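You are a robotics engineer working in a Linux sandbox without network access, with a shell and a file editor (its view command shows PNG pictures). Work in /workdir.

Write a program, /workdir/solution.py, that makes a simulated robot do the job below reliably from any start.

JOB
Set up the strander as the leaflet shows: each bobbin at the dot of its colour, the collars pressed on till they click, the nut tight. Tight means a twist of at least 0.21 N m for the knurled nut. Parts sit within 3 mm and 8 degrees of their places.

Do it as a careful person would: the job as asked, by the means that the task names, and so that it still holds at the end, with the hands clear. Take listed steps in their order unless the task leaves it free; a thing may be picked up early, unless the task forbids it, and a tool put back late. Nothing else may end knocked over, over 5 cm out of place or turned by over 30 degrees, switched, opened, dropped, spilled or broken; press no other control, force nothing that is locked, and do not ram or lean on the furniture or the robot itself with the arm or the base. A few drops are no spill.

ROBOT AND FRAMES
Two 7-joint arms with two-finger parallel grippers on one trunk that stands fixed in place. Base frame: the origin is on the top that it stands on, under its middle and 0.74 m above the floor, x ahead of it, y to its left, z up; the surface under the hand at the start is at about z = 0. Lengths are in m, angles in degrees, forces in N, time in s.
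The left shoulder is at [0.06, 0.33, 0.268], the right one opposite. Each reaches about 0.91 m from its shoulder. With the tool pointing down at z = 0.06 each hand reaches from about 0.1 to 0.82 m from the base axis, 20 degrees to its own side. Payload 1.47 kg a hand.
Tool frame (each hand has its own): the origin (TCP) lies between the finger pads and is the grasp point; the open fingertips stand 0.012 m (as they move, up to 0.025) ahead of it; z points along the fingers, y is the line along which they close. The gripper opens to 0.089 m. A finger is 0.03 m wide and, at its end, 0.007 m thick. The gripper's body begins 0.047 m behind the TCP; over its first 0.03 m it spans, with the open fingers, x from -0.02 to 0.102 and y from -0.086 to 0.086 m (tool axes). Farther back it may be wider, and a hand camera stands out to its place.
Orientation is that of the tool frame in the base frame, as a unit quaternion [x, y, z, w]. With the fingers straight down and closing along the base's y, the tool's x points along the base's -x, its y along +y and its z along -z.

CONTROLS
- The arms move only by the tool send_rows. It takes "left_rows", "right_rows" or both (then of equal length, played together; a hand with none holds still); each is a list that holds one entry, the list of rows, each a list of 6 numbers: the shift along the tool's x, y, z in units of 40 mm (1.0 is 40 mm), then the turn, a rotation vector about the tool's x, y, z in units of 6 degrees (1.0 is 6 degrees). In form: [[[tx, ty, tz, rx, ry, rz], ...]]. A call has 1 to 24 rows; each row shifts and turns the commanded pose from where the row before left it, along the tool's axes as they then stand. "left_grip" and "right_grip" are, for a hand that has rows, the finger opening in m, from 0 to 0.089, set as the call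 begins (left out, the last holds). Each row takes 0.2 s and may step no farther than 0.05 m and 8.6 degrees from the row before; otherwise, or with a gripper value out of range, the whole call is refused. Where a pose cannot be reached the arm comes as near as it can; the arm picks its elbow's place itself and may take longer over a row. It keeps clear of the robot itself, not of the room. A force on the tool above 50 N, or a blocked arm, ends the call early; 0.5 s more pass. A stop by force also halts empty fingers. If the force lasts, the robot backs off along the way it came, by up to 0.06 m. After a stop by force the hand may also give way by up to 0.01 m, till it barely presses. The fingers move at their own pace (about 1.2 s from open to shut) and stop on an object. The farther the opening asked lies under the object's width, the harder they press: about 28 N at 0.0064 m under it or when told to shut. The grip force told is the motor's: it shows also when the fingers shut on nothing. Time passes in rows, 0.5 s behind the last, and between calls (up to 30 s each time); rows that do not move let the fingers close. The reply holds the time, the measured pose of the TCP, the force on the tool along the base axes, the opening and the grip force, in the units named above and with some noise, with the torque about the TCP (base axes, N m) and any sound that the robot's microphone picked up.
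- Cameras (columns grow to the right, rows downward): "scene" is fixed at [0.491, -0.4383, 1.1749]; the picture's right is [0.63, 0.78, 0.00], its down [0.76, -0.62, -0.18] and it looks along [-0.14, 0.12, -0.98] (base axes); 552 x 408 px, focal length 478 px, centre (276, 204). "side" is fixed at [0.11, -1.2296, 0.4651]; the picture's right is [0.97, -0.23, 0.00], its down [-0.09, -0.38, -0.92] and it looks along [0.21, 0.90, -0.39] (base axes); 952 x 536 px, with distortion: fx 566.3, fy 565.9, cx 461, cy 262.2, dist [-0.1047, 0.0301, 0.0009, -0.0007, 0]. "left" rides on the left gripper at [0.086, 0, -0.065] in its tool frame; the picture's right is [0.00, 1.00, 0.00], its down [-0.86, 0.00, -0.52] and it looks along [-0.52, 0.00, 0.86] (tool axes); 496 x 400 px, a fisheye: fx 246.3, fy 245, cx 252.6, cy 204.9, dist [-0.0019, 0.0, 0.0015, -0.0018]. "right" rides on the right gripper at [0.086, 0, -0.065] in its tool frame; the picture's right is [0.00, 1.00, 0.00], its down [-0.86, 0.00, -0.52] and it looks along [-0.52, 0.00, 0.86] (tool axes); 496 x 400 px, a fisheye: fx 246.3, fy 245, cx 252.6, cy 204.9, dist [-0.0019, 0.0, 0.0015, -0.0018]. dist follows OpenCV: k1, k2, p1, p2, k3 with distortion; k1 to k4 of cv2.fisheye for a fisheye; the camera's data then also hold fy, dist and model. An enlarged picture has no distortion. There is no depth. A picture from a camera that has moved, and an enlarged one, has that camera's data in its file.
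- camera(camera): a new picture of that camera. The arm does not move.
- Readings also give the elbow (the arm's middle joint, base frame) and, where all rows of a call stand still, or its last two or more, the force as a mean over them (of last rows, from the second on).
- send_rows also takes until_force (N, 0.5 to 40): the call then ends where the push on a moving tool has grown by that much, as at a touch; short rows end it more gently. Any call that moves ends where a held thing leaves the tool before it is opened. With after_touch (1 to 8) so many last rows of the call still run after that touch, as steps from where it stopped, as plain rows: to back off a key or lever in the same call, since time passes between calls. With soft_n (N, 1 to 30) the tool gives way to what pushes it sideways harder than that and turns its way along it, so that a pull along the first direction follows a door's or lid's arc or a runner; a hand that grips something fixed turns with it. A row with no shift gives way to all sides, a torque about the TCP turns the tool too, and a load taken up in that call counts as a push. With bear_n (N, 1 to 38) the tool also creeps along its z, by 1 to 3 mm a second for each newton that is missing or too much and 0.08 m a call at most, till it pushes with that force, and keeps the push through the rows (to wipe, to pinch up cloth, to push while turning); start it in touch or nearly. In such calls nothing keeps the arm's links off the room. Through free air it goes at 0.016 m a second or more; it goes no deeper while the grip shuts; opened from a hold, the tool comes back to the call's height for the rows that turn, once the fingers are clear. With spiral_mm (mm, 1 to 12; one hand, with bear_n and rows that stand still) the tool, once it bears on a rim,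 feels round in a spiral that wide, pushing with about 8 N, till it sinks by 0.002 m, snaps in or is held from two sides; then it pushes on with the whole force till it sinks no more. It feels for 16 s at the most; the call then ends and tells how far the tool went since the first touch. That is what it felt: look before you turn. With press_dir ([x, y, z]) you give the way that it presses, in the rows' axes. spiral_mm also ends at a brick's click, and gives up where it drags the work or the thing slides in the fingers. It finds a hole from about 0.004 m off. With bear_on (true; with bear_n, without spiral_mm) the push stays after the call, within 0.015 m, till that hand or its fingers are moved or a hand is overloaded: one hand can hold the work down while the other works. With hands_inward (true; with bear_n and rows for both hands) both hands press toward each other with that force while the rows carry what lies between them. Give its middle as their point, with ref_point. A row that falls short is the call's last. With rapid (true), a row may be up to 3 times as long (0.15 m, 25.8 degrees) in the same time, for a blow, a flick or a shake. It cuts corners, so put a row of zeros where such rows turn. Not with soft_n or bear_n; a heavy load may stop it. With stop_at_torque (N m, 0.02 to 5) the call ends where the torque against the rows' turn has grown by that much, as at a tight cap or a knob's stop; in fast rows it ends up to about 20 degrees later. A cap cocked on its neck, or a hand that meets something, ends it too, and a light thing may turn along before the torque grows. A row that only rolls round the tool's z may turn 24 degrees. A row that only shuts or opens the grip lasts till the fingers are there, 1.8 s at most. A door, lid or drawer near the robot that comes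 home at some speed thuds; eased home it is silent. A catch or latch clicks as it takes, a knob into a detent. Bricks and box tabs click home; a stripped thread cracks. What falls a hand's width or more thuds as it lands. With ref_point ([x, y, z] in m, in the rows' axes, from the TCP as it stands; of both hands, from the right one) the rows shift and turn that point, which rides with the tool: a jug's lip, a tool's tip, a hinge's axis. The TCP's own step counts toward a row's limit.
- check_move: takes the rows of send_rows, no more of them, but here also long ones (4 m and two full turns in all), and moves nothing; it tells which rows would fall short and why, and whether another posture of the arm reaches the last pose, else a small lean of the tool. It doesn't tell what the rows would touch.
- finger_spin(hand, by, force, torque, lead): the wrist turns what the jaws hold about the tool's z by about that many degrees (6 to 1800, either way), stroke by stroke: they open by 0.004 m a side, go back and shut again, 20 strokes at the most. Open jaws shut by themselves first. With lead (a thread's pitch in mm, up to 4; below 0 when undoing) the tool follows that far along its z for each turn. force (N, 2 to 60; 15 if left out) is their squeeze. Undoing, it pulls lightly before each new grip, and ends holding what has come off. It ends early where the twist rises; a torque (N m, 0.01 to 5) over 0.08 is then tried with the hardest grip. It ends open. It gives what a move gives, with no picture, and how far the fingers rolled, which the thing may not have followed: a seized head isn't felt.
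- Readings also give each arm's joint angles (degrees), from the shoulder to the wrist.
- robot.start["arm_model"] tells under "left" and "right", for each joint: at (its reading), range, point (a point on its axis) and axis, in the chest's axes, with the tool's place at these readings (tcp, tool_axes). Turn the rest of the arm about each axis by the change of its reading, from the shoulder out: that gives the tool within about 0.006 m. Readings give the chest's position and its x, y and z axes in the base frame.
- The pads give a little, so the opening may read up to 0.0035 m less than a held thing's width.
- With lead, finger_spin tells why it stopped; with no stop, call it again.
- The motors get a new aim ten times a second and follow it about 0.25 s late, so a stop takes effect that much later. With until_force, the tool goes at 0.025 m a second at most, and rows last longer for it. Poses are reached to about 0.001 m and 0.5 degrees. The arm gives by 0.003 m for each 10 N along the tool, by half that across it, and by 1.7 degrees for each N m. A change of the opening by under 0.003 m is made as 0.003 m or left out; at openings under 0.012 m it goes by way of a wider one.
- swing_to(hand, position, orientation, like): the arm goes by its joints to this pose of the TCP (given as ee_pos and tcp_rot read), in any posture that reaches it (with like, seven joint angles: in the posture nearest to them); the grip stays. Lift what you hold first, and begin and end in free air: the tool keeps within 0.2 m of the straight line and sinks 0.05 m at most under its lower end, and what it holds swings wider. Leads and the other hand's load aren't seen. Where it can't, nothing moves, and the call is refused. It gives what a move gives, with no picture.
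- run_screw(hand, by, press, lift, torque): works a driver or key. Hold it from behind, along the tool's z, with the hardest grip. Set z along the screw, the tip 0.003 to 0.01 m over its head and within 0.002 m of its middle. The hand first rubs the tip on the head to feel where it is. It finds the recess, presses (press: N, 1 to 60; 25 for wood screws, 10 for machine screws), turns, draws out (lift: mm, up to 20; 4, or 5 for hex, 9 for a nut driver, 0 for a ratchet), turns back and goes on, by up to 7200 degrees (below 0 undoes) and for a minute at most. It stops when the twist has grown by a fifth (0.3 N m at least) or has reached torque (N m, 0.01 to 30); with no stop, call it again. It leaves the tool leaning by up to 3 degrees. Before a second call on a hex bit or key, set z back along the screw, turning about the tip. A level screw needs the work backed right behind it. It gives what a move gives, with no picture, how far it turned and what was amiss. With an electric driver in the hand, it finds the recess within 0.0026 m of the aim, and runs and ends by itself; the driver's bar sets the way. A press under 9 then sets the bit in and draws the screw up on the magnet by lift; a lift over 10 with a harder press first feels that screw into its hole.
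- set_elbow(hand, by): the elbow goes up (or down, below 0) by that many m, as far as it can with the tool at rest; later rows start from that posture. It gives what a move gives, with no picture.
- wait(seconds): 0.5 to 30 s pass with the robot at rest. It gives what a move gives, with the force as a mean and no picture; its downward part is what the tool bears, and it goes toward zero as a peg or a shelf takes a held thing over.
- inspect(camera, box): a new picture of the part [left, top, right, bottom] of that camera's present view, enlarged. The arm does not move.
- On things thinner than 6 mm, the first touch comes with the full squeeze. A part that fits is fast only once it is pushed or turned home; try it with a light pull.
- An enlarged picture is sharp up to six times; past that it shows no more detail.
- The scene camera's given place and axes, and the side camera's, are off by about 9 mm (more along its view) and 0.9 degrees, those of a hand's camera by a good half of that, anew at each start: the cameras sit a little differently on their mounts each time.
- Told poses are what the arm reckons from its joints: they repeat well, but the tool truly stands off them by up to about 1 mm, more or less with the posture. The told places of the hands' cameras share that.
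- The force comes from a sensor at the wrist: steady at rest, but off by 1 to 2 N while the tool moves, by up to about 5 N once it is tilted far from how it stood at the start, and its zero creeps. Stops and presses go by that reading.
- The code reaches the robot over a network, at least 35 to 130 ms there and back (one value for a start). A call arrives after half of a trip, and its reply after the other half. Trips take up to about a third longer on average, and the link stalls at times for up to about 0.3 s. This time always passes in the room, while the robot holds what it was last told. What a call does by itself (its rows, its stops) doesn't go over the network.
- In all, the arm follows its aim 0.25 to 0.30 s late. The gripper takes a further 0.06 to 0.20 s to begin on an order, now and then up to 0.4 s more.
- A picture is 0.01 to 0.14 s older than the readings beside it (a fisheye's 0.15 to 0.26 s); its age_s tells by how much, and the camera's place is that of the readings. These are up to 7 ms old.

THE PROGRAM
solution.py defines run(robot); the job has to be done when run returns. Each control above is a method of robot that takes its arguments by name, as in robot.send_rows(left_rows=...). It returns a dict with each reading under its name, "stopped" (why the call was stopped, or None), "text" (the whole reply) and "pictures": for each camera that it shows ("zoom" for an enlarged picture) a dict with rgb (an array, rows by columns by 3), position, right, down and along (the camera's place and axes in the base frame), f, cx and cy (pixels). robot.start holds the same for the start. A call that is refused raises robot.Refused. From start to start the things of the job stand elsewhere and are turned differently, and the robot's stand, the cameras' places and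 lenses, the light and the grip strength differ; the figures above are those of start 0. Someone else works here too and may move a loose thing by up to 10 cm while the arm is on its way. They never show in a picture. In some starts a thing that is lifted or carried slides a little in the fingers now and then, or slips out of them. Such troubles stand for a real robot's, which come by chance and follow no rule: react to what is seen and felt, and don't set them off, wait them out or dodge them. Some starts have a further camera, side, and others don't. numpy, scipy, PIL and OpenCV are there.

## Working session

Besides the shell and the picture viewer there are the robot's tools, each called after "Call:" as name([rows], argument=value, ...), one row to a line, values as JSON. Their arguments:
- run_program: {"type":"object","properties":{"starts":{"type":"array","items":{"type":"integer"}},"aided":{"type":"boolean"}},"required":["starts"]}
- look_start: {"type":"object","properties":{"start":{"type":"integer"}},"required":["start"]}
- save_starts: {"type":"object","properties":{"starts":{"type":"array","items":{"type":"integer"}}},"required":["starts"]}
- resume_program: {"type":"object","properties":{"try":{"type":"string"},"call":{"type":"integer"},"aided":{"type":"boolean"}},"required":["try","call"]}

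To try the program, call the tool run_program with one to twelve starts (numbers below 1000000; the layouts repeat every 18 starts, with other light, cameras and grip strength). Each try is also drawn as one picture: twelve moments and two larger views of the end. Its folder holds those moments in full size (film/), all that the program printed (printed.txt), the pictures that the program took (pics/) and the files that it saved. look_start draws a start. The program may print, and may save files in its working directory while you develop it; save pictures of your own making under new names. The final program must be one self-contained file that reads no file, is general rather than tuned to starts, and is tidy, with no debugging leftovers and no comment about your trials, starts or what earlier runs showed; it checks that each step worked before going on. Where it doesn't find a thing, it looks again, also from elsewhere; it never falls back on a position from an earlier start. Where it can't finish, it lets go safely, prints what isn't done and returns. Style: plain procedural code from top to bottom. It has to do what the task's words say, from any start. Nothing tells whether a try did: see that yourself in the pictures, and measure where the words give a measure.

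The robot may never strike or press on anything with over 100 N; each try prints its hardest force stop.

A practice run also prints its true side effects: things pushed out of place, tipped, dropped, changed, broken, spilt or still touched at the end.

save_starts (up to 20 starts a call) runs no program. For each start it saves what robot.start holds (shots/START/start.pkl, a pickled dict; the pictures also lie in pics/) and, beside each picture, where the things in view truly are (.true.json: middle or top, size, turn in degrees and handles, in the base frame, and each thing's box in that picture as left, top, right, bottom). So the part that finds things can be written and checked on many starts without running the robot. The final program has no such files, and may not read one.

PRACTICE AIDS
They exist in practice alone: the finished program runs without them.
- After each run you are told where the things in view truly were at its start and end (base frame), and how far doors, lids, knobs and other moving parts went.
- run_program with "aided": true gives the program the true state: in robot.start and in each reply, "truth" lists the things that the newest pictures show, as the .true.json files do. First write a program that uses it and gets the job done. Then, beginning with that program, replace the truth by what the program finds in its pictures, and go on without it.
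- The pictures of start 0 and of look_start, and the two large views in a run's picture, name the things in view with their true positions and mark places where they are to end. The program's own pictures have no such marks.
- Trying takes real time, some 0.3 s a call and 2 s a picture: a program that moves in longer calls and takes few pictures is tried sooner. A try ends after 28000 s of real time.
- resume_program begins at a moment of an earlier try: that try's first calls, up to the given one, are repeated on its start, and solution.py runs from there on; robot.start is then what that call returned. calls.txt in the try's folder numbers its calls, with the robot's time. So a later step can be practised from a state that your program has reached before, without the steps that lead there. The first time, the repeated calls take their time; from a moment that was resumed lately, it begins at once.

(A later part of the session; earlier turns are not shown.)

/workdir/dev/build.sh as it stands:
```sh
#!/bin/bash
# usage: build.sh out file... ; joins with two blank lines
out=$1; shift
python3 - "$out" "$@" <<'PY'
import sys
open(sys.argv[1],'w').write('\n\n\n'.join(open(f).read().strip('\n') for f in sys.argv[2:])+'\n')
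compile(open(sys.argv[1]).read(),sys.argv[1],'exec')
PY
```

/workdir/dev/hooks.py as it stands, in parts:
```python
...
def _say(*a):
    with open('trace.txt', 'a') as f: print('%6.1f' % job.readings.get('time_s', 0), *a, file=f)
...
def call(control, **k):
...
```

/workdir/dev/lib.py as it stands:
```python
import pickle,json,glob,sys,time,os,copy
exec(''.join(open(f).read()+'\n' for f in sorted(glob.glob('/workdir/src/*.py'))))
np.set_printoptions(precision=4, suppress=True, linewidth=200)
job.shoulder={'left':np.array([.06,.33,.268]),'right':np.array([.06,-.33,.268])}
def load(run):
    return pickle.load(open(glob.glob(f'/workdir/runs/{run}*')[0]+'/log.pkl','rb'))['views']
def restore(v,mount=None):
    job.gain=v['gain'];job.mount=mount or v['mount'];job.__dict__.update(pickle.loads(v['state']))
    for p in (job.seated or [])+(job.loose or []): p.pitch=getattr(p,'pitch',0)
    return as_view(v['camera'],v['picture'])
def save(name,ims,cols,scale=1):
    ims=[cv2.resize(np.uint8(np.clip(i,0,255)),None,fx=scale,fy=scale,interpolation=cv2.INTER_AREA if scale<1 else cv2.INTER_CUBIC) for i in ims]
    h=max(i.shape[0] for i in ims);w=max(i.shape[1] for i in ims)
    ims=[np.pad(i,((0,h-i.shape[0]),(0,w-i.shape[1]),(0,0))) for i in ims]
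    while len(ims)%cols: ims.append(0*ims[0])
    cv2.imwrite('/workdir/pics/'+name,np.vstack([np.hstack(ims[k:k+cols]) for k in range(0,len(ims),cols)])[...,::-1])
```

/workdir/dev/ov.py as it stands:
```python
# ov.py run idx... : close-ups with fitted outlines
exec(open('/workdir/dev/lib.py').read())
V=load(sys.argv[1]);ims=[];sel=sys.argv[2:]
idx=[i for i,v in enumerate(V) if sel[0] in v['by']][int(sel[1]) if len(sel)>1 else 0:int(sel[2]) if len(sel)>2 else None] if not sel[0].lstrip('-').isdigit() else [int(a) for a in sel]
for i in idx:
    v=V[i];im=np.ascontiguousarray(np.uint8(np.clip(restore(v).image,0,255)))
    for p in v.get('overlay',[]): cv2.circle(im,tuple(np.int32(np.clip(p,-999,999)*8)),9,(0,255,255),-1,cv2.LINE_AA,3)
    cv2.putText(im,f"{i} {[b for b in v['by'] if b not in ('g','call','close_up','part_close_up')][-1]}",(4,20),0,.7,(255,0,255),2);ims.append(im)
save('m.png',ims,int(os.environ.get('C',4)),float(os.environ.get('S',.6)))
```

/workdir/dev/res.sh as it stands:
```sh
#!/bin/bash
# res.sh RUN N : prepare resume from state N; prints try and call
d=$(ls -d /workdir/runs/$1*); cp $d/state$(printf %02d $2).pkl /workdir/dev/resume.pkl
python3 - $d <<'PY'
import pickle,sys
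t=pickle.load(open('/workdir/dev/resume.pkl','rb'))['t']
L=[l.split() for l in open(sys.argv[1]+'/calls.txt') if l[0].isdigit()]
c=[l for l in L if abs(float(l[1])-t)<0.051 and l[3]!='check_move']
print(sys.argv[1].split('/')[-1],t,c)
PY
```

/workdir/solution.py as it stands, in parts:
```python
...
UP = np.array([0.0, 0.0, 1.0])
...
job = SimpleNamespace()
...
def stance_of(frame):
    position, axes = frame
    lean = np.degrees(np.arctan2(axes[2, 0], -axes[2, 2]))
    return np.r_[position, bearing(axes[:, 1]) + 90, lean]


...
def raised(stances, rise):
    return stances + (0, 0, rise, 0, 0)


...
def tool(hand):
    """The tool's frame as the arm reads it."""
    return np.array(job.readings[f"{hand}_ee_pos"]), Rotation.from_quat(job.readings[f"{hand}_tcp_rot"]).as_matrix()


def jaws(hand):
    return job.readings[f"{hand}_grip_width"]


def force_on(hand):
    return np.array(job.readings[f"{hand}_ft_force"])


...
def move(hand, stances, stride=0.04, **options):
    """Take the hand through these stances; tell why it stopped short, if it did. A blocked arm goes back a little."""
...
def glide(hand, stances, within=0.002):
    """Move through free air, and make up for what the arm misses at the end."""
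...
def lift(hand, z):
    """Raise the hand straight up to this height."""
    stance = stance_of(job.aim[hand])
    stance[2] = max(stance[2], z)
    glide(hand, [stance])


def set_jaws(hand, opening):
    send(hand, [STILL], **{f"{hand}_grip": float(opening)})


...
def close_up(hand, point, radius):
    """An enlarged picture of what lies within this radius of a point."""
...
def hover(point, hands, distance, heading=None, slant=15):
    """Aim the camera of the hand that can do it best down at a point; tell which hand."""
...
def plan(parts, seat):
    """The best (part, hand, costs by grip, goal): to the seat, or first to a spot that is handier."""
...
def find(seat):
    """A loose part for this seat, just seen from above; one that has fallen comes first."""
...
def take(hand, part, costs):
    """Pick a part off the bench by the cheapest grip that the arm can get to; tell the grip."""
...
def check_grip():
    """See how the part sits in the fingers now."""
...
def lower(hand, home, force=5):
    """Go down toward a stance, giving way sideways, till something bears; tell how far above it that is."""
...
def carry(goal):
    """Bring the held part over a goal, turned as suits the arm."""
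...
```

View /workdir/pics/m1.png

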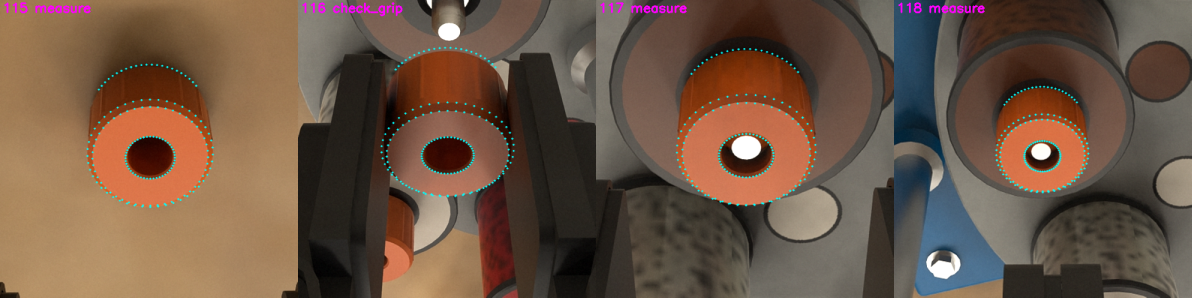

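```bash
cd /workdir; dev/res.sh 033_start115 15; cp dev/resume.pkl dev/resume115.pkl; dev/res.sh 033_start227 16; cp dev/resume.pkl dev/resume227.pkl
cat > dev/z_exp6.py <<'EOF'
def _show(tag, kind, hand):
    r = call('camera', camera=hand)
    T = [(np.round(t['centre'], 4).tolist(), t['tilt'], t.get('turn', t.get('yaw'))) for t in (r.get('truth') or []) if kind in t['name']]
    _say('SHOW', tag, T, 'torque', job.readings[hand + '_ft_torque'], 'grip', job.readings[hand + '_gripper_force'])
def prepare():
    t = job.readings['time_s']
    job.which = 115 if t < 1300 else 227
    vars(job).update(_pk.load(open('/workdir/dev/resume%d.pkl' % job.which, 'rb')))
def withdraw(): pass
def assemble():
    if job.which == 227:
        seat = job.steps[1][0]
        for s in (seat, [p for p in job.seated if p.kind == 'collar'][-1]):
            for slant in (30, 45):
                hand = hover(s.place + 0.008 * UP, ['right'], 0.16, slant=slant)
                close_up(hand, s.place + 0.008 * UP, 0.02)
            r = call('camera', camera=hand)
            print([(t['name'], np.round(t['centre'], 4).tolist(), t['tilt']) for t in r['truth'] if 'collar' in t['name']])
        print(r['truth'][0])
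        return
    seat = job.steps[4][0]
    part = find(seat)
    part, hand, costs, goal = plan([part], seat)
    take(hand, part, costs)
    _show('taken', 'bridge', hand)
    global send
    _send = send
    def send(hand, rows, **o):
        for k in range(0, len(rows), 3):
            r = _send(hand, rows[k:k + 3], **o)
            _show('step', 'bridge', hand)
            if r['stopped']: break
        return r
    seat.foot = seat.place + job.strander.shift[hand]
    carry(seat)
    check_grip()
EOF
dev/build.sh solution.py src/*.py dev/hooks.py dev/z_exp6.py
```

```text
033_start115 1209.3 [['772', '1209.3', 's', 'wait'], ['773', '1209.3', 's', 'inspect']]
033_start227 1513.3 [['1163', '1513.3', 's', 'send_rows']]
```

Call:
resume_program(try="033_start115", call=773, aided=true)

```text
start 115: the program ran to its end; ended at 1242 s after 39 calls; force stops 0; side effects: sc bridge is still touched; picture: runs/034_start115/film.png
truly, at the start (base frame, m): red core bobbin middle [0.545, 0.342, 0.025], turned 169.0 degrees; blue core bobbin middle [0.107, 0.153, 0.025], turned -117.0 degrees; yellow core bobbin middle [0.27, 0.258, 0.025], turned 171.0 degrees; green core bobbin middle [0.389, 0.383, 0.025], turned 171.0 degrees; brown core bobbin middle [0.284, 0.371, 0.025], turned 104.0 degrees; white core bobbin middle [0.378, 0.251, 0.025], turned 94.0 degrees; lay plate middle [0.53, -0.253, 0.009], turned -78.0 degrees; die bridge middle [0.141, -0.13, 0.008], turned 81.0 degrees; closing die middle [0.301, -0.456, 0.011], turned -52.0 degrees; locking collar middle [0.252, -0.147, 0.008], turned -126.0 degrees; locking collar middle [0.307, -0.199, 0.008], turned 143.0 degrees; locking collar middle [0.258, -0.316, 0.008],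 turned -171.0 degrees; locking collar middle [0.306, -0.138, 0.008], turned -180.0 degrees; locking collar middle [0.257, -0.237, 0.008], turned -162.0 degrees; locking collar middle [0.397, -0.235, 0.008], turned 105.0 degrees; knurled nut middle [0.498, -0.371, 0.011], turned 46.0 degrees
truly, at the end (base frame, m): red core bobbin middle [0.237, 0.05, 0.065], turned -42.0 degrees; blue core bobbin middle [0.281, -0.027, 0.065], turned 152.0 degrees; yellow core bobbin middle [0.369, -0.026, 0.065], turned 171.0 degrees; green core bobbin middle [0.412, 0.05, 0.065], turned -174.0 degrees; brown core bobbin middle [0.369, 0.126, 0.065], turned 105.0 degrees; white core bobbin middle [0.281, 0.126, 0.065], turned 94.0 degrees; lay plate middle [0.325, 0.05, 0.134], turned -90.0 degrees; die bridge middle [0.323, 0.048, 0.235], turned 84.0 degrees; closing die middle [0.301, -0.456, 0.011], turned -52.0 degrees; locking collar middle [0.369, -0.026, 0.099], turned -112.0 degrees; locking collar middle [0.237, 0.05, 0.099], turned 143.0 degrees; locking collar middle [0.413, 0.05, 0.099], turned -170.0 degrees; locking collar middle [0.369, 0.126, 0.099], turned -179.0 degrees; locking collar middle [0.281, -0.026, 0.099], turned -178.0 degrees; locking collar middle [0.281, 0.126, 0.099], turned 104.0 degrees; knurled nut middle [0.325, 0.05, 0.153], turned 27.0 degrees
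The strander is set up.
real 979 s, robot 1242 s
```

Call:
resume_program(try="033_start227", call=1163, aided=true)

```text
start 227: the program ran to its end; ended at 1529 s after 25 calls; force stops 0; side effects: none; picture: runs/035_start227/film.png
truly, at the start (base frame, m): red core bobbin middle [0.421, -0.109, 0.025], turned 103.0 degrees; blue core bobbin middle [0.189, 0.035, 0.025], turned 75.0 degrees; yellow core bobbin middle [0.402, 0.025, 0.025], turned 111.0 degrees; green core bobbin middle [0.338, 0.118, 0.025], turned 165.0 degrees; brown core bobbin middle [0.256, 0.15, 0.025], turned -152.0 degrees; white core bobbin middle [0.316, -0.064, 0.025], turned 167.0 degrees; lay plate middle [0.529, -0.53, 0.009], turned 77.0 degrees; die bridge middle [0.061, -0.591, 0.008], turned -102.0 degrees; closing die middle [0.422, -0.389, 0.011], turned 135.0 degrees; locking collar middle [0.2, -0.382, 0.008], turned 11.0 degrees; locking collar middle [0.338, -0.543, 0.008], turned -155.0 degrees; locking collar middle [0.216, -0.476, 0.008], turned -163.0 degrees; locking collar middle [0.304, -0.471, 0.008], turned -71.0 degrees; locking collar middle [0.366, -0.427, 0.008], turned -137.0 degrees; locking collar middle [0.312, -0.595, 0.008], turned -99.0 degrees; knurled nut middle [0.429, -0.576, 0.011], turned 180.0 degrees
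truly, at the end (base frame, m): red core bobbin middle [0.237, -0.25, 0.065], turned 88.0 degrees; blue core bobbin middle [0.281, -0.326, 0.065], turned 89.0 degrees; yellow core bobbin middle [0.369, -0.326, 0.065], turned 111.0 degrees; green core bobbin middle [0.413, -0.25, 0.065], turned 166.0 degrees; brown core bobbin middle [0.369, -0.174, 0.065], turned -152.0 degrees; white core bobbin middle [0.282, -0.174, 0.065], turned -88.0 degrees; lay plate middle [0.529, -0.53, 0.009], turned 77.0 degrees; die bridge middle [0.061, -0.591, 0.008], turned -102.0 degrees; closing die middle [0.422, -0.389, 0.011], turned 135.0 degrees; locking collar middle [0.369, -0.174, 0.099], turned 26.0 degrees; locking collar middle [0.281, -0.326, 0.099], turned -139.0 degrees; locking collar middle [0.369, -0.326, 0.099], turned -180.0 degrees; locking collar middle [0.237, -0.25, 0.099], turned -56.0 degrees; locking collar middle [0.413, -0.25, 0.099], turned -137.0 degrees; locking collar middle [0.281, -0.174, 0.099], turned -71.0 degrees; knurled nut middle [0.429, -0.576, 0.011], turned 180.0 degrees
[('locking collar', [0.369, -0.174, 0.099], 180), ('locking collar', [0.281, -0.326, 0.099], 0), ('locking collar', [0.369, -0.326, 0.099], 0), ('locking collar', [0.237, -0.25, 0.099], 0), ('locking collar', [0.413, -0.25, 0.099], 0), ('locking collar', [0.281, -0.174, 0.099], 0)]
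[('locking collar', [0.369, -0.174, 0.099], 180), ('locking collar', [0.281, -0.326, 0.099], 0), ('locking collar', [0.369, -0.326, 0.099], 0), ('locking collar', [0.237, -0.25, 0.099], 0), ('locking collar', [0.413, -0.25, 0.099], 0), ('locking collar', [0.281, -0.174, 0.099], 0)]
{'name': 'red core bobbin', 'centre': [0.237, -0.25, 0.065], 'size': [0.052, 0.052, 0.05], 'yaw': 88.0, 'tilt': 0, 'foot_top_z': [0.04, 0.09]}
The strander is set up.
real 1105 s, robot 1529 s
```

```bash
cd /workdir; grep -v picture runs/034_start115/trace.txt | sed -n '/take/,$p' | cut -c1-200; C=3 S=0.9 python3 dev/ov.py 035_start227 0 1 3 4
```

```text
1230.7 take ('bridge', array([-0.0007,  0.0001,  0.0277, -0.1516,  0.0124]))
1230.7 SHOW taken [([0.141, -0.129, 0.072], 15, 81.0)] torque [0.04, 0.07, 0.03] grip 17.2
1232.4    send_ r 1  [ 0.1407 -0.1295  0.1043 81.2399  0.0124] F [0.4, -0.5, -3.3] w 0.0395 J [59, -46, 11, 175, 10, 51, -20] 
1232.4 SHOW step [([0.141, -0.13, 0.084], 15, 81.0)] torque [0.05, 0.03, 0.03] grip 16.8
1233.6    send_ r 3  [ 0.1518 -0.1137  0.1401 81.8865  0.    ] F [1.1, 0.2, -3.3] w 0.0395 J [58, -45, 10, 168, 9, 57, -22] 
1233.6 SHOW step [([0.152, -0.114, 0.12], 15, 82.0)] torque [-0.06, 0.13, 0.01] grip 16.7
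1234.9    send_ r 3  [ 0.188  -0.0677  0.1565 83.838  -0.2471] F [0.5, -0.5, -3.3] w 0.0395 J [55, -31, 9, 157, 6, 54, -25] 
1234.9 SHOW step [([0.188, -0.068, 0.136], 15, 84.0)] torque [0.03, 0.03, 0.03] grip 17.3
1236.1    send_ r 3  [ 0.2292 -0.0251  0.1926 85.704   0.2399] F [0.4, -0.5, -3.5] w 0.0395 J [53, -22, 8, 144, 4, 57, -28] 
1236.1 SHOW step [([0.229, -0.025, 0.172], 15, 86.0)] torque [0.05, 0.01, 0.02] grip 16.9
1237.5    send_ r 3  [ 0.266   0.0076  0.2375 87.2452  0.324 ] F [0.6, -0.5, -3.5] w 0.0395 J [51, -15, 7, 131, 2, 64, -30] 
1237.5 SHOW step [([0.266, 0.008, 0.217], 16, 87.0)] torque [0.03, 0.05, 0.02] grip 16.7
1238.7    send_ r 3  [ 0.3079  0.0374  0.2574 88.8656  0.0786] F [0.6, -0.3, -3.4] w 0.0395 J [50, -6, 6, 119, 1, 67, -34] 
1238.7 SHOW step [([0.307, 0.038, 0.237], 15, 89.0)] torque [0.01, 0.05, 0.04] grip 16.4
1239.7    send_ r 1  [ 0.3233  0.0489  0.2561 89.0275 -0.0028] F [-1.6, -0.1, -3.4] w 0.0408 J [49, -2, 6, 115, 1, 68, -34] 
1239.7 SHOW step [([0.323, 0.048, 0.235], 15, 84.0)] torque [0.07, 0.21, -0.32] grip 18.9
1240.5    send_ r 1  [ 0.3235  0.049   0.2557 89.0271 -0.1648] F [-2.0, 0.3, -2.7] w 0.0408 J [49, -2, 6, 115, 0, 68, -34] 
1240.5 SHOW step [([0.323, 0.048, 0.235], 15, 84.0)] torque [0.0, 0.2, -0.33] grip 17.0
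1241.6 check_grip ('bridge', array([ 0.5, -0.4, 14.8, -5.2]), 0.99, [('true-believed (tool)', array([-2.1, -0.4,  0.6]), 15)])
```

View /workdir/pics/m.png

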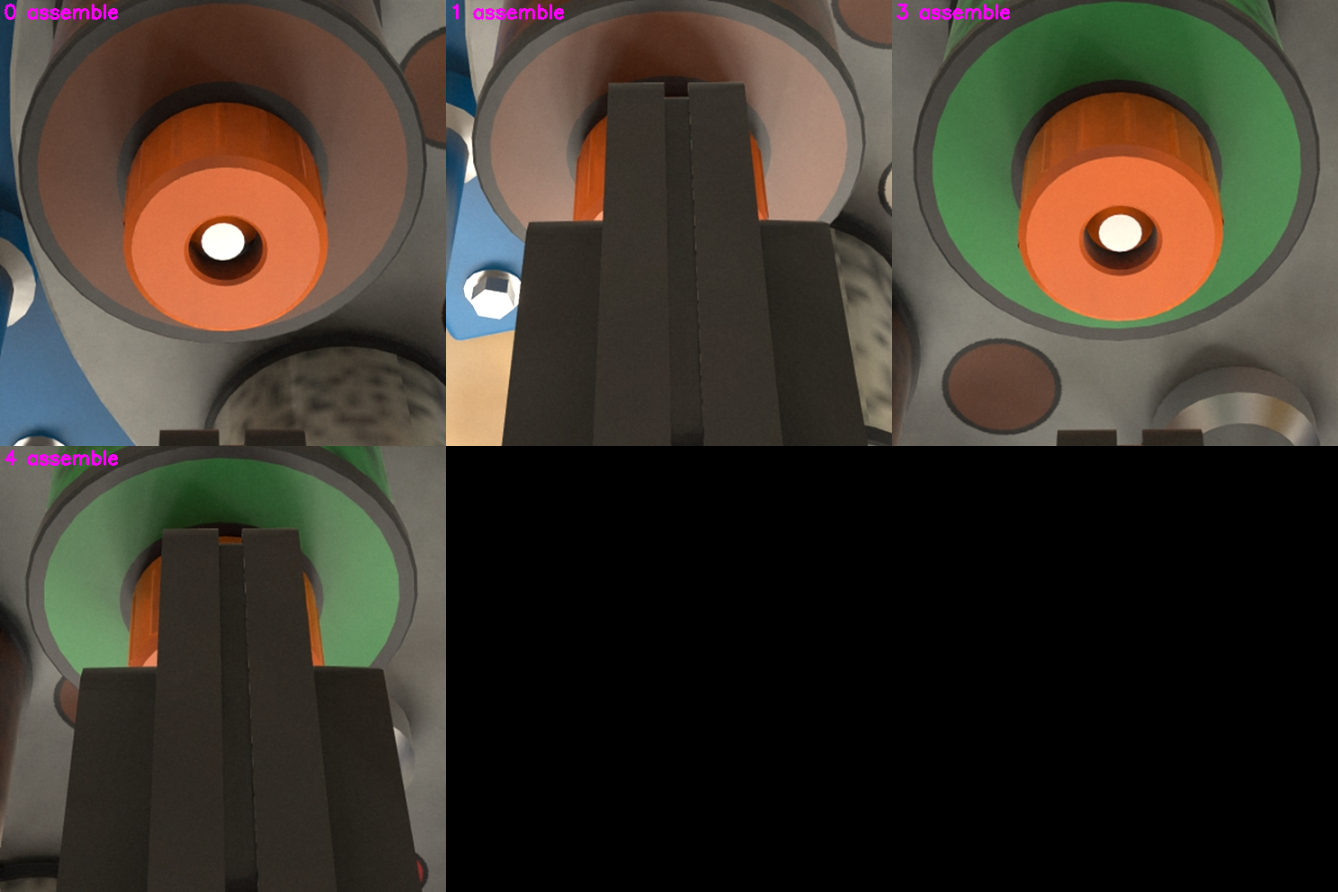

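```bash
cd /workdir; grep -h "check_grip ('bridge\|check_grip ('plate" runs/033_*/trace.txt | cut -c1-110; for d in runs/033_*; do grep -B2 "take ('bridge" $d/trace.txt | head -1 | cut -c1-150; done
cat > dev/z_exp6.py <<'EOF'
def _show(tag, kind, hand):
    r = call('camera', camera=hand)
    T = [(np.round(t['centre'], 4).tolist(), t['tilt'], t['yaw']) for t in (r.get('truth') or []) if kind in t['name']]
    _say('SHOW', tag, T, 'torque', job.readings[hand + '_ft_torque'], 'grip', job.readings[hand + '_gripper_force'])
def prepare():
    vars(job).update(_pk.load(open('/workdir/dev/resume115.pkl', 'rb')))
def withdraw(): pass
def assemble():
    seat = job.steps[4][0]
    part = find(seat)
    part, hand, costs, goal = plan([part], seat)
    global send
    _send, _set = send, set_jaws
    def slow(hand, rows, **o):
        for k in range(len(rows)):
            for j in range(3):
                r = _send(hand, [list(np.array(rows[k]) / 3)], **o)
                _show('step', 'bridge', hand)
        return r
    def sj(hand, w):
        global send
        _set(hand, w)
        if w < 0.04:
            _show('shut', 'bridge', hand); send = slow
    globals()['set_jaws'] = sj
    take(hand, part, costs)
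    send = _send
    s = stance_of(job.aim[hand])
    s[:3] += (0.06, 0.08, 0.12)
    glide(hand, [s])
    for lean in (-10, -20, -10, 0, 10, 20, 30, 0):
        s[4] = lean
        glide(hand, [s]); _show('lean %d' % lean, 'bridge', hand)
EOF
dev/build.sh solution.py src/*.py dev/hooks.py dev/z_exp6.py
```

```text
 881.1 check_grip ('plate', array([ 0.8,  0.5, -0.1, -0.1]), 0.83, [])
1131.8 check_grip ('bridge', array([-0.2, -0.1,  0.3, -0.1]), 0.92, [])
 951.4 check_grip ('plate', array([ 0.6,  0.1, -0.5,  0.1]), 0.83, [])
1241.7 check_grip ('bridge', array([-0.4, -0.6, 16.4, -5.1]), 0.93, [])
1246.3 check_grip ('bridge', array([-0.6,  3. , 18.4, -0.3]), 0.86, [])
1214.6 check_grip ('plate', array([ 0.4, -0. , -0.1,  0.2]), 0.87, [])
1472.1 check_grip ('bridge', array([ 0.6, -0.2,  0.1, -0.2]), 0.95, [])
 905.0 check_grip ('plate', array([ 0.3, -0.1, -0.3, -0. ]), 0.89, [])
1165.1 check_grip ('bridge', array([-0.7, -0.7,  0.3,  0. ]), 0.95, [])
 835.3 check_grip ('plate', array([ 0.4, -0.4,  0. ,  0.1]), 0.86, [])
1160.0 check_grip ('bridge', array([ 0.8,  0.6, -0. , -0. ]), 0.96, [])
1014.1 check_grip ('plate', array([ 0.1, -0.4, -0.1, -0.1]), 0.85, [])
1341.6 check_grip ('bridge', array([ 0.2, -0.5,  0.4, -0.1]), 0.97, [])
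1008.0 check_grip ('plate', array([-0.2, -0.5, -0.1, -0.1]), 0.87, [])
1280.1 check_grip ('bridge', array([-0.4,  0.4,  0.3, -0.2]), 0.95, [])
1040.5 check_grip ('plate', array([ 0.4, -0.5,  0.3,  0.1]), 0.9, [])
1390.8 check_grip ('bridge', array([ 0.7,  0.1, -0. , -0.1]), 0.97, [])
1386.8 check_grip ('plate', array([ 0.3, -0.5, -0.1,  0.3]), 0.87, [])
1639.3 check_grip ('bridge', array([ 0.1, -0.7, -0. ,  0. ]), 0.95, [])
 975.3 check_grip ('plate', array([ 0.6, -0.2, -0.7, -0.1]), 0.9, [])
1228.9 check_grip ('bridge', array([ 0.6,  0.5,  0.8, -0.1]), 0.92, [])
 914.5 check_grip ('plate', array([-0.1,  0.2, -0. , -0. ]), 0.87, [])
1184.4 check_grip ('bridge', array([0.4, 0.2, 0.1, 0. ]), 0.97, [])
1120.5    send_ r 1 {'right_grip': 0.034} [ 0.2777 -0.4205  0.0268 19.4518 -0.0936] F [0.1, 0.4, 0.5] w 0.0397 J [-12, -18, -14, 176, -11, 22, -35] 
1228.2    send_ r 1 {'right_grip': 0.034} [ 0.1404 -0.1287  0.0268 81.4013  0.099 ] F [0.2, 0.8, -0.8] w 0.0395 J [60, -23, 13, 180, 12, 23, -20] 
1464.5    send_ l 1 {'left_grip': 0.034} [ 0.4269  0.1787  0.027  -5.5017  0.    ] F [0.0, 0.0, 0.1] w 0.04 J [7, 10, 14, 144, -6, 26, 21] 
1152.2    send_ r 1 {'right_grip': 0.034} [  0.0859  -0.6301   0.0271 -62.6742   0.1362] F [0.2, 0.5, 0.0] w 0.0397 J [-70, -5, -16, 163, -3, 21, -20]
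1147.6    send_ r 1 {'right_grip': 0.034} [ 0.1072 -0.1378  0.0267 21.3166  0.0702] F [-0.3, -0.7, 0.5] w 0.04 J [123, -54, -74, 177, -72, 55, 99] 
1327.9    send_ r 1 {'right_grip': 0.034} [ 0.2181 -0.2196  0.0274  9.6416 -0.1239] F [0.3, -0.4, -0.8] w 0.0396 J [80, -57, -74, 178, -73, 57, 68] 
1269.9    send_ r 1 {'right_grip': 0.034} [  0.2282  -0.2711   0.0286  85.9211 -10.0705] F [0.2, -0.3, 0.5] w 0.04 J [44, -32, -28, 181, -39, 39, -32]
1377.5    send_ r 1 {'right_grip': 0.034} [  0.2984  -0.2455   0.0271 -22.2599  -0.4498] F [0.0, -0.1, -0.5] w 0.0399 J [11, -14, 11, 172, 7, 22, 37] 
1632.0    send_ r 1 {'right_grip': 0.034} [ 0.1736 -0.1048  0.0273 84.      0.0085] F [-0.5, 0.6, 0.8] w 0.04 J [58, -14, 6, 173, 4, 21, -23] ['head p
1214.7    send_ r 1 {'right_grip': 0.034} [  0.0949  -0.5894   0.0277 -64.5825   0.2806] F [-0.4, 0.2, 0.7] w 0.04 J [-75, -13, -9, 171, -6, 21, -14] 
1176.8    send_ l 1 {'left_grip': 0.034} [  0.1264   0.1131   0.0276 -76.6752  -0.3221] F [0.0, 0.5, 0.8] w 0.0396 J [69, -20, 6, 177, 6, 23, -7] 
```

Call:
resume_program(try="033_start115", call=773, aided=true)

```text
start 115: the program ran to its end; ended at 1246 s after 54 calls; force stops 0; side effects: none; picture: runs/036_start115/film.png
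truly, at the start (base frame, m): red core bobbin middle [0.545, 0.342, 0.025], turned 169.0 degrees; blue core bobbin middle [0.107, 0.153, 0.025], turned -117.0 degrees; yellow core bobbin middle [0.27, 0.258, 0.025], turned 171.0 degrees; green core bobbin middle [0.389, 0.383, 0.025], turned 171.0 degrees; brown core bobbin middle [0.284, 0.371, 0.025], turned 104.0 degrees; white core bobbin middle [0.378, 0.251, 0.025], turned 94.0 degrees; lay plate middle [0.53, -0.253, 0.009], turned -78.0 degrees; die bridge middle [0.141, -0.13, 0.008], turned 81.0 degrees; closing die middle [0.301, -0.456, 0.011], turned -52.0 degrees; locking collar middle [0.252, -0.147, 0.008], turned -126.0 degrees; locking collar middle [0.307, -0.199, 0.008], turned 143.0 degrees; locking collar middle [0.258, -0.316, 0.008], turned -171.0 degrees; locking collar middle [0.306, -0.138, 0.008], turned -180.0 degrees; locking collar middle [0.257, -0.237, 0.008], turned -162.0 degrees; locking collar middle [0.397, -0.235, 0.008], turned 105.0 degrees; knurled nut middle [0.498, -0.371, 0.011], turned 46.0 degrees
truly, at the end (base frame, m): red core bobbin middle [0.237, 0.05, 0.065], turned -42.0 degrees; blue core bobbin middle [0.281, -0.027, 0.065], turned 152.0 degrees; yellow core bobbin middle [0.369, -0.026, 0.065], turned 171.0 degrees; green core bobbin middle [0.412, 0.05, 0.065], turned -174.0 degrees; brown core bobbin middle [0.369, 0.126, 0.065], turned 105.0 degrees; white core bobbin middle [0.281, 0.126, 0.065], turned 94.0 degrees; lay plate middle [0.325, 0.05, 0.134], turned -90.0 degrees; die bridge middle [0.141, -0.129, 0.008], turned 82.0 degrees; closing die middle [0.301, -0.456, 0.011], turned -52.0 degrees; locking collar middle [0.369, -0.026, 0.099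], turned -112.0 degrees; locking collar middle [0.237, 0.05, 0.099], turned 143.0 degrees; locking collar middle [0.413, 0.05, 0.099], turned -170.0 degrees; locking collar middle [0.369, 0.126, 0.099], turned -179.0 degrees; locking collar middle [0.281, -0.026, 0.099], turned -178.0 degrees; locking collar middle [0.281, 0.126, 0.099], turned 104.0 degrees; knurled nut middle [0.325, 0.05, 0.153], turned 27.0 degrees
The strander is set up.
real 48 s, robot 1246 s
```

```bash
cd /workdir; grep -v picture runs/036_start115/trace.txt | sed -n '/measure/,$p' | cut -c1-190
```

```text
1221.8 measure ('bridge', array([ 0.3, -0.6,  0. ]), np.float64(81.4), 1.0)
1222.8    send_ r 1  [ 0.1398 -0.1279  0.091  81.0785  0.236 ] F [0.7, -0.5, -0.6] w 0.0515 J [60, -43, 11, 176, 11, 47, -20] 
1223.6    send_ r 1  [ 0.1404 -0.1293  0.0909 81.6495 -0.3349] F [0.5, -0.4, -0.4] w 0.0515 J [60, -43, 11, 176, 10, 47, -20] 
1227.0    send_ r 14 {'until_force': 6} [ 0.1406 -0.1294  0.0272 81.563  -0.4101] F [0.2, -0.3, -0.4] w 0.0515 J [60, -23, 12, 179, 12, 24, -21] 
1228.9    send_ r 1 {'right_grip': 0.034} [ 0.1407 -0.1295  0.0273 81.563  -0.4101] F [0.6, -0.4, -0.2] w 0.04 J [60, -23, 13, 179, 12, 24, -21] 
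1228.9 SHOW shut [([0.141, -0.129, 0.008], 0, 82.0)] torque [-0.03, -0.05, 0.03] grip 16.2
1229.7    send_ r 1  [ 0.1406 -0.1298  0.0382 81.5627 -0.3352] F [0.5, 0.0, -3.1] w 0.04 J [60, -27, 12, 179, 12, 28, -21] 
1229.7 SHOW step [([0.141, -0.129, 0.019], 1, 82.0)] torque [-0.02, 0.04, 0.02] grip 17.0
1230.6    send_ r 1  [ 0.1406 -0.1294  0.0491 81.5627 -0.3352] F [0.5, 0.0, -0.6] w 0.0375 J [60, -31, 12, 179, 12, 32, -21] 
1230.6 SHOW step [([0.141, -0.129, 0.008], 0, 82.0)] torque [0.01, 0.01, 0.03] grip 1.3
1231.2    send_ r 1  [ 0.1407 -0.1296  0.0512 81.5627 -0.3352] F [0.4, -0.4, -0.3] w 0.0335 J [60, -32, 12, 179, 12, 33, -21] ['stopped in row 1 (right hand): the held thing left the tool; t
1231.2 SHOW step [([0.141, -0.129, 0.008], 0, 82.0)] torque [0.02, 0.01, 0.03] grip 0.0
1232.0    send_ r 1  [ 0.1407 -0.1299  0.0622 81.5627 -0.3352] F [0.4, -0.5, -0.7] w 0.0335 J [60, -36, 12, 178, 11, 38, -21] 
1232.0 SHOW step [([0.141, -0.129, 0.008], 0, 82.0)] torque [0.05, 0.02, 0.02] grip 0.0
1232.8    send_ r 1  [ 0.1404 -0.1297  0.0728 81.5627 -0.3352] F [0.5, -0.3, -0.8] w 0.0335 J [60, -39, 12, 178, 11, 41, -21] 
1232.8 SHOW step [([0.141, -0.129, 0.008], 0, 82.0)] torque [-0.01, 0.04, 0.03] grip 0.0
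1233.6    send_ r 1  [ 0.1404 -0.13    0.0844 81.5627 -0.3352] F [0.9, -0.3, -0.5] w 0.0335 J [60, -42, 11, 177, 10, 45, -20] 
1233.6 SHOW step [([0.141, -0.129, 0.008], 0, 82.0)] torque [0.0, 0.1, 0.01] grip 0.0
1234.5    send_ r 1  [ 0.1406 -0.1285  0.086  81.5627 -0.3352] F [0.4, -0.3, -0.1] w 0.0335 J [60, -41, 11, 176, 10, 45, -20] 
1234.5 SHOW step [([0.141, -0.129, 0.008], 0, 82.0)] torque [0.0, 0.02, 0.03] grip 0.0
1235.3    send_ r 1  [ 0.1405 -0.1289  0.088  81.563  -0.4101] F [0.0, -0.8, -0.5] w 0.0335 J [60, -42, 11, 176, 10, 46, -20] 
1235.3 SHOW step [([0.141, -0.129, 0.008], 0, 82.0)] torque [0.05, -0.04, 0.03] grip 0.1
1236.1    send_ r 1  [ 0.1408 -0.1284  0.0909 81.5632  0.1617] F [0.8, -0.4, -0.6] w 0.0335 J [60, -43, 11, 176, 10, 47, -21] 
1236.1 SHOW step [([0.141, -0.129, 0.008], 0, 82.0)] torque [0.02, 0.09, 0.02] grip 0.0
1236.1 take ('bridge', array([-0.0006, -0.    ,  0.0273,  0.19  , -0.4101]))
1237.5    send_ r 4  [ 0.201  -0.0483  0.2113 81.5633  0.2365] F [0.9, -0.4, -0.5] w 0.0335 J [54, -30, 9, 148, 5, 62, -23] 
1238.5    send_ r 2  [ 0.2008 -0.0481  0.2108 81.4599 -9.9187] F [0.9, 0.0, -0.5] w 0.0335 J [53, -22, 12, 140, 1, 71, -19] 
1238.5 SHOW lean -10 [([0.141, -0.129, 0.008], 0, 82.0)] torque [-0.05, 0.1, 0.0] grip 0.1
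1239.5    send_ r 2  [  0.2002  -0.0484   0.2116  81.5323 -19.8405] F [0.5, 0.4, -1.3] w 0.0335 J [52, -13, 14, 132, -2, 80, -16] 
1239.5 SHOW lean -20 [([0.141, -0.129, 0.008], 0, 82.0)] torque [-0.17, 0.05, 0.01] grip 0.1
1240.6    send_ r 2  [  0.2007  -0.0481   0.2114  81.4469 -10.0917] F [0.9, 0.3, -0.7] w 0.0335 J [52, -22, 12, 139, 1, 72, -19] 
1240.6 SHOW lean -10 [([0.141, -0.129, 0.008], 0, 82.0)] torque [-0.1, 0.1, 0.0] grip 0.0
1241.6    send_ r 2  [ 0.2008 -0.0484  0.2113 81.4884 -0.0748] F [0.3, -0.1, -0.5] w 0.0335 J [53, -30, 9, 147, 5, 63, -23] 
1241.6 SHOW lean 0 [([0.141, -0.129, 0.008], 0, 82.0)] torque [-0.02, 0.01, 0.03] grip 0.1
1242.6    send_ r 2  [ 0.2006 -0.0482  0.2111 81.3614 10.2593] F [0.8, -0.9, -0.2] w 0.0335 J [55, -39, 6, 156, 9, 54, -26] 
1242.6 SHOW lean 10 [([0.141, -0.129, 0.008], 0, 82.0)] torque [0.1, 0.1, 0.06] grip 0.1
1243.6    send_ r 2  [ 0.2004 -0.0481  0.2116 81.449  20.0126] F [0.5, -1.3, 0.1] w 0.0335 J [57, -46, 3, 163, 14, 45, -30] 
1243.6 SHOW lean 20 [([0.141, -0.129, 0.008], 0, 82.0)] torque [0.14, 0.04, 0.07] grip 0.0
1244.6    send_ r 2  [ 0.2002 -0.0484  0.2115 81.4444 30.1583] F [0.9, -1.8, -0.3] w 0.0335 J [60, -54, -1, 172, 18, 36, -35] 
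1244.6 SHOW lean 30 [([0.141, -0.129, 0.008], 0, 82.0)] torque [0.22, 0.08, 0.12] grip 0.2
1246.1    send_ r 4  [ 0.2006 -0.0483  0.2113 81.4014 -0.0869] F [0.4, -0.1, -0.7] w 0.0335 J [53, -30, 10, 147, 6, 63, -23] 
1246.1 SHOW lean 0 [([0.141, -0.129, 0.008], 0, 82.0)] torque [-0.01, 0.03, 0.03] grip 0.1
```

```bash
cd /workdir; cat > dev/z_exp6.py <<'EOF'
def _show(tag, kind, hand):
    r = call('camera', camera=hand)
    T = [(np.round(t['centre'], 4).tolist(), t['tilt'], t['yaw']) for t in (r.get('truth') or []) if kind in t['name']]
    _say('SHOW', tag, T, 'torque', job.readings[hand + '_ft_torque'], 'grip', job.readings[hand + '_gripper_force'], stance_of(tool(hand)))
def prepare():
    vars(job).update(_pk.load(open('/workdir/dev/resume115.pkl', 'rb')))
def withdraw(): pass
def assemble():
    seat = job.steps[4][0]
    for trial in range(3):
        part = find(seat)
        part, hand, costs, goal = plan([part], seat)
        take(hand, part, costs)
        _show('taken', 'bridge', hand)
        s0 = stance_of(job.aim[hand]); s = s0.copy()
        s[:3] += (0.06, 0.08, 0.12)
        glide(hand, [s])
        for lean in (-10, -20, -10, 0, 10, 20, 0):
            s[4] = lean
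            glide(hand, [s]); _show('lean %d' % lean, 'bridge', hand)
        glide(hand, [s0])
        home = raised(s0, -0.065)
        lower(hand, home); _show('lowered', 'bridge', hand)
        lower(hand, home, 10); _show('lowered', 'bridge', hand)
        set_jaws(hand, 0.052); _show('open', 'bridge', hand)
        job.held = None; job.loose.append(part)
        lift(hand, 0.1)
EOF
dev/build.sh solution.py src/*.py dev/hooks.py dev/z_exp6.py
```

```text
(no output)
```

Call:
resume_program(try="033_start115", call=773, aided=true)

```text
start 115: the program ran to its end; ended at 1328 s after 132 calls; force stops 0; side effects: none; picture: runs/037_start115/film.png
truly, at the start (base frame, m): red core bobbin middle [0.545, 0.342, 0.025], turned 169.0 degrees; blue core bobbin middle [0.107, 0.153, 0.025], turned -117.0 degrees; yellow core bobbin middle [0.27, 0.258, 0.025], turned 171.0 degrees; green core bobbin middle [0.389, 0.383, 0.025], turned 171.0 degrees; brown core bobbin middle [0.284, 0.371, 0.025], turned 104.0 degrees; white core bobbin middle [0.378, 0.251, 0.025], turned 94.0 degrees; lay plate middle [0.53, -0.253, 0.009], turned -78.0 degrees; die bridge middle [0.141, -0.13, 0.008], turned 81.0 degrees; closing die middle [0.301, -0.456, 0.011], turned -52.0 degrees; locking collar middle [0.252, -0.147, 0.008], turned -126.0 degrees; locking collar middle [0.307, -0.199, 0.008], turned 143.0 degrees; locking collar middle [0.258, -0.316, 0.008], turned -171.0 degrees; locking collar middle [0.306, -0.138, 0.008], turned -180.0 degrees; locking collar middle [0.257, -0.237, 0.008], turned -162.0 degrees; locking collar middle [0.397, -0.235, 0.008], turned 105.0 degrees; knurled nut middle [0.498, -0.371, 0.011], turned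 46.0 degrees
truly, at the end (base frame, m): red core bobbin middle [0.237, 0.05, 0.065], turned -42.0 degrees; blue core bobbin middle [0.281, -0.027, 0.065], turned 152.0 degrees; yellow core bobbin middle [0.369, -0.026, 0.065], turned 171.0 degrees; green core bobbin middle [0.412, 0.05, 0.065], turned -174.0 degrees; brown core bobbin middle [0.369, 0.126, 0.065], turned 105.0 degrees; white core bobbin middle [0.281, 0.126, 0.065], turned 94.0 degrees; lay plate middle [0.325, 0.05, 0.134], turned -90.0 degrees; die bridge middle [0.14, -0.127, 0.008], turned 81.0 degrees; closing die middle [0.301, -0.456, 0.011], turned -52.0 degrees; locking collar middle [0.369, -0.026, 0.099], turned -112.0 degrees; locking collar middle [0.237, 0.05, 0.099], turned 143.0 degrees; locking collar middle [0.413, 0.05, 0.099], turned -170.0 degrees; locking collar middle [0.369, 0.126, 0.099], turned -179.0 degrees; locking collar middle [0.281, -0.026, 0.099], turned -178.0 degrees; locking collar middle [0.281, 0.126, 0.099], turned 104.0 degrees; knurled nut middle [0.325, 0.05, 0.153], turned 27.0 degrees
The strander is set up.
real 169 s, robot 1328 s
```

```bash
cd /workdir; grep "SHOW\|lower\|SETB" runs/037_start115/trace.txt | cut -c1-190
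```

```text
1230.5 SHOW taken [([0.141, -0.13, 0.072], 14, 82.0)] torque [0.06, 0.02, 0.05] grip 16.9 [ 0.1404 -0.1307  0.0925 81.402  -0.1252]
1232.9 SHOW lean -10 [([0.2, -0.052, 0.193], 4, 82.0)] torque [-0.18, 0.05, 0.01] grip 16.4 [ 0.2001 -0.0497  0.2127 81.3066 -9.9919]
1233.9 SHOW lean -20 [([0.2, -0.055, 0.194], 7, 81.0)] torque [-0.12, 0.05, 0.0] grip 16.9 [  0.2009  -0.0493   0.2131  81.1767 -20.2283]
1234.9 SHOW lean -10 [([0.2, -0.052, 0.193], 4, 81.0)] torque [-0.03, 0.01, 0.02] grip 16.9 [  0.2006  -0.05     0.213   81.2058 -10.0106]
1236.0 SHOW lean 0 [([0.2, -0.049, 0.193], 14, 81.0)] torque [0.01, 0.04, 0.03] grip 16.4 [ 0.2006 -0.0502  0.2129 81.2401 -0.1492]
1237.0 SHOW lean 10 [([0.201, -0.045, 0.193], 23, 82.0)] torque [0.03, 0.06, 0.04] grip 16.5 [ 0.2004 -0.0497  0.2128 81.263   9.7067]
1238.0 SHOW lean 20 [([0.201, -0.042, 0.194], 33, 82.0)] torque [0.2, 0.09, 0.1] grip 16.8 [ 0.2001 -0.0497  0.2121 81.1582 19.8605]
1239.2 SHOW lean 0 [([0.2, -0.049, 0.193], 13, 82.0)] torque [0.01, 0.04, 0.03] grip 16.8 [ 0.2006 -0.0494  0.2125 81.2412 -0.2861]
1246.0 lower 1.6 mm
1246.0 SHOW lowered [([0.141, -0.129, 0.008], 0, 81.0)] torque [0.07, 0.02, 0.03] grip 16.4 [ 0.1412 -0.1301  0.0283 81.2419 -0.6216]
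1247.0 lower 1.2 mm
1247.0 SHOW lowered [([0.142, -0.128, 0.008], 0, 81.0)] torque [-0.01, 0.09, 0.04] grip 16.8 [ 0.1415 -0.1295  0.0279 81.241  -0.634 ]
1248.2 SHOW open [([0.142, -0.128, 0.008], 0, 81.0)] torque [0.0, 0.03, 0.03] grip 0.1 [ 0.1416 -0.1294  0.0279 81.241  -0.634 ]
1268.0 SHOW taken [([0.141, -0.128, 0.072], 13, 81.0)] torque [-0.05, 0.03, 0.03] grip 16.4 [ 0.1406 -0.1269  0.0919 80.9911  0.0127]
1271.1 SHOW lean -10 [([0.2, -0.052, 0.193], 3, 81.0)] torque [-0.1, 0.04, 0.03] grip 16.6 [ 0.2009 -0.0478  0.2124 81.0652 -9.9101]
1272.2 SHOW lean -20 [([0.199, -0.055, 0.194], 7, 81.0)] torque [-0.16, 0.05, 0.0] grip 16.7 [  0.2009  -0.0471   0.2124  81.2266 -19.7503]
1273.2 SHOW lean -10 [([0.2, -0.052, 0.192], 3, 81.0)] torque [-0.05, -0.03, 0.02] grip 16.7 [ 0.2006 -0.0481  0.2117 81.1304 -9.842 ]
1274.2 SHOW lean 0 [([0.2, -0.048, 0.192], 13, 81.0)] torque [0.05, -0.02, 0.02] grip 16.7 [ 0.2002 -0.0476  0.2117 81.2399 -0.0746]
1275.5 SHOW lean 10 [([0.201, -0.045, 0.192], 23, 81.0)] torque [0.09, 0.08, 0.06] grip 16.8 [ 0.2007 -0.0476  0.2123 81.1175 10.0155]
1276.5 SHOW lean 20 [([0.201, -0.042, 0.194], 33, 81.0)] torque [0.17, 0.08, 0.09] grip 16.8 [ 0.2004 -0.0479  0.2125 81.0895 20.106 ]
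1277.8 SHOW lean 0 [([0.201, -0.048, 0.192], 13, 81.0)] torque [0.0, 0.02, 0.02] grip 16.3 [ 0.2008 -0.0477  0.2124 81.2397  0.0994]
1284.5 lower 1.0 mm
1284.5 SHOW lowered [([0.141, -0.128, 0.008], 0, 81.0)] torque [-0.08, 0.0, 0.01] grip 16.5 [ 0.1408 -0.1276  0.0277 81.0783  0.0126]
1285.5 lower 1.0 mm
1285.5 SHOW lowered [([0.14, -0.129, 0.008], 0, 81.0)] torque [-0.04, 0.07, 0.01] grip 16.3 [ 0.1408 -0.1281  0.0277 81.2399  0.0124]
1286.8 SHOW open [([0.141, -0.128, 0.008], 0, 81.0)] torque [0.02, 0.03, 0.03] grip 0.1 [ 0.1408 -0.1279  0.0276 81.2399 -0.0746]
1308.3 SHOW taken [([0.139, -0.129, 0.071], 13, 81.0)] torque [0.1, 0.03, 0.07] grip 16.8 [ 0.1396 -0.1279  0.0922 81.2399  0.0746]
1310.9 SHOW lean -10 [([0.199, -0.052, 0.192], 3, 81.0)] torque [-0.04, -0.02, 0.01] grip 17.1 [ 0.1998 -0.0476  0.2126 81.2111 -9.7628]
1312.2 SHOW lean -20 [([0.198, -0.055, 0.194], 7, 81.0)] torque [-0.17, 0.05, 0.0] grip 16.5 [  0.1998  -0.0474   0.2126  81.1531 -19.7352]
1313.3 SHOW lean -10 [([0.198, -0.052, 0.192], 3, 81.0)] torque [-0.09, 0.05, 0.02] grip 16.5 [ 0.1992 -0.0473  0.2122 81.11   -9.9413]
1314.3 SHOW lean 0 [([0.199, -0.049, 0.192], 13, 81.0)] torque [-0.04, 0.01, 0.04] grip 17.0 [ 0.1991 -0.0479  0.2122 81.2399 -0.0124]
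1315.3 SHOW lean 10 [([0.2, -0.045, 0.192], 23, 81.0)] torque [0.11, 0.08, 0.06] grip 16.7 [ 0.1992 -0.0477  0.2126 81.286  10.0907]
1316.4 SHOW lean 20 [([0.2, -0.041, 0.193], 33, 82.0)] torque [0.18, 0.03, 0.08] grip 16.5 [ 0.199  -0.0477  0.2123 81.3211 20.1806]
1317.6 SHOW lean 0 [([0.199, -0.048, 0.192], 13, 81.0)] torque [0.02, 0.03, 0.03] grip 16.9 [ 0.1995 -0.0469  0.2127 81.2397  0.174 ]
1324.4 lower 2.5 mm
1324.4 SHOW lowered [([0.14, -0.128, 0.008], 0, 81.0)] torque [-0.02, 0.03, 0.03] grip 16.7 [ 0.14   -0.1273  0.0292 81.0784  0.0745]
1325.5 lower 2.5 mm
1325.5 SHOW lowered [([0.14, -0.127, 0.008], 0, 81.0)] torque [0.0, 0.06, 0.03] grip 16.8 [ 0.1401 -0.127   0.0292 81.0784  0.0745]
1326.7 SHOW open [([0.14, -0.127, 0.008], 0, 81.0)] torque [-0.03, 0.09, 0.03] grip 0.2 [ 0.1402 -0.1269  0.0293 81.0784  0.0745]
```

```bash
cd /workdir; cat > dev/z_exp6.py <<'EOF'
def _show(tag, kind, hand):
    r = call('camera', camera=hand)
    T = [(np.round(t['centre'], 4).tolist(), t['tilt'], t['yaw']) for t in (r.get('truth') or []) if kind in t['name']]
    _say('SHOW', tag, T, 'F', force_on(hand), 'torque', job.readings[hand + '_ft_torque'], 'w', jaws(hand), stance_of(tool(hand)))
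def prepare():
    vars(job).update(_pk.load(open('/workdir/dev/resume115.pkl', 'rb')))
def withdraw(): pass
def assemble():
    seat = job.steps[4][0]
    part = find(seat)
    part, hand, costs, goal = plan([part], seat)
    take(hand, part, costs)
    _show('taken', 'bridge', hand)
    home = raised(stance_of(job.aim[hand]), -0.065)
    def regrip(home):
        glide(hand, [raised(home, 0.04)]); lower(hand, home); set_jaws(hand, 0.052); glide(hand, [home]); set_jaws(hand, 0.034); _show('regripped', 'bridge', hand)
    regrip(home)
    for k in range(1, 14):
        glide(hand, [raised(home, 0.005 * k)]); _show('up %d' % (5 * k), 'bridge', hand)
    call('camera', camera='scene')
    call('inspect', camera='scene', box=[330, 170, 500, 300])
    regrip(home)
    move(hand, [raised(home, 0.065)], 0.008); _show('slow', 'bridge', hand)
    home = home + (0.01, 0.03, 0, 0, 0)
    regrip(home)
    glide(hand, [raised(home, 0.065)]); _show('fast, moved', 'bridge', hand)
EOF
dev/build.sh solution.py src/*.py dev/hooks.py dev/z_exp6.py
```

```text
(no output)
```

Call:
resume_program(try="033_start115", call=773, aided=true)

```text
start 115: the program ran to its end; ended at 1270 s after 70 calls; force stops 0; side effects: sc bridge is still touched; picture: runs/038_start115/film.png
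truly, at the start (base frame, m): red core bobbin middle [0.545, 0.342, 0.025], turned 169.0 degrees; blue core bobbin middle [0.107, 0.153, 0.025], turned -117.0 degrees; yellow core bobbin middle [0.27, 0.258, 0.025], turned 171.0 degrees; green core bobbin middle [0.389, 0.383, 0.025], turned 171.0 degrees; brown core bobbin middle [0.284, 0.371, 0.025], turned 104.0 degrees; white core bobbin middle [0.378, 0.251, 0.025], turned 94.0 degrees; lay plate middle [0.53, -0.253, 0.009], turned -78.0 degrees; die bridge middle [0.141, -0.13, 0.008], turned 81.0 degrees; closing die middle [0.301, -0.456, 0.011], turned -52.0 degrees; locking collar middle [0.252, -0.147, 0.008], turned -126.0 degrees; locking collar middle [0.307, -0.199, 0.008], turned 143.0 degrees; locking collar middle [0.258, -0.316, 0.008], turned -171.0 degrees; locking collar middle [0.306, -0.138, 0.008], turned -180.0 degrees; locking collar middle [0.257, -0.237, 0.008], turned -162.0 degrees; locking collar middle [0.397, -0.235, 0.008], turned 105.0 degrees; knurled nut middle [0.498, -0.371, 0.011], turned 46.0 degrees
truly, at the end (base frame, m): red core bobbin middle [0.237, 0.05, 0.065], turned -42.0 degrees; blue core bobbin middle [0.281, -0.027, 0.065], turned 152.0 degrees; yellow core bobbin middle [0.369, -0.026, 0.065], turned 171.0 degrees; green core bobbin middle [0.412, 0.05, 0.065], turned -174.0 degrees; brown core bobbin middle [0.369, 0.126, 0.065], turned 105.0 degrees; white core bobbin middle [0.281, 0.126, 0.065], turned 94.0 degrees; lay plate middle [0.325, 0.05, 0.134], turned -90.0 degrees; die bridge middle [0.15, -0.1, 0.073], turned 81.0 degrees; closing die middle [0.301, -0.456, 0.011], turned -52.0 degrees; locking collar middle [0.369, -0.026, 0.099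], turned -112.0 degrees; locking collar middle [0.237, 0.05, 0.099], turned 143.0 degrees; locking collar middle [0.413, 0.05, 0.099], turned -170.0 degrees; locking collar middle [0.369, 0.126, 0.099], turned -179.0 degrees; locking collar middle [0.281, -0.026, 0.099], turned -178.0 degrees; locking collar middle [0.281, 0.126, 0.099], turned 104.0 degrees; knurled nut middle [0.325, 0.05, 0.153], turned 27.0 degrees
The strander is set up.
real 78 s, robot 1270 s
```

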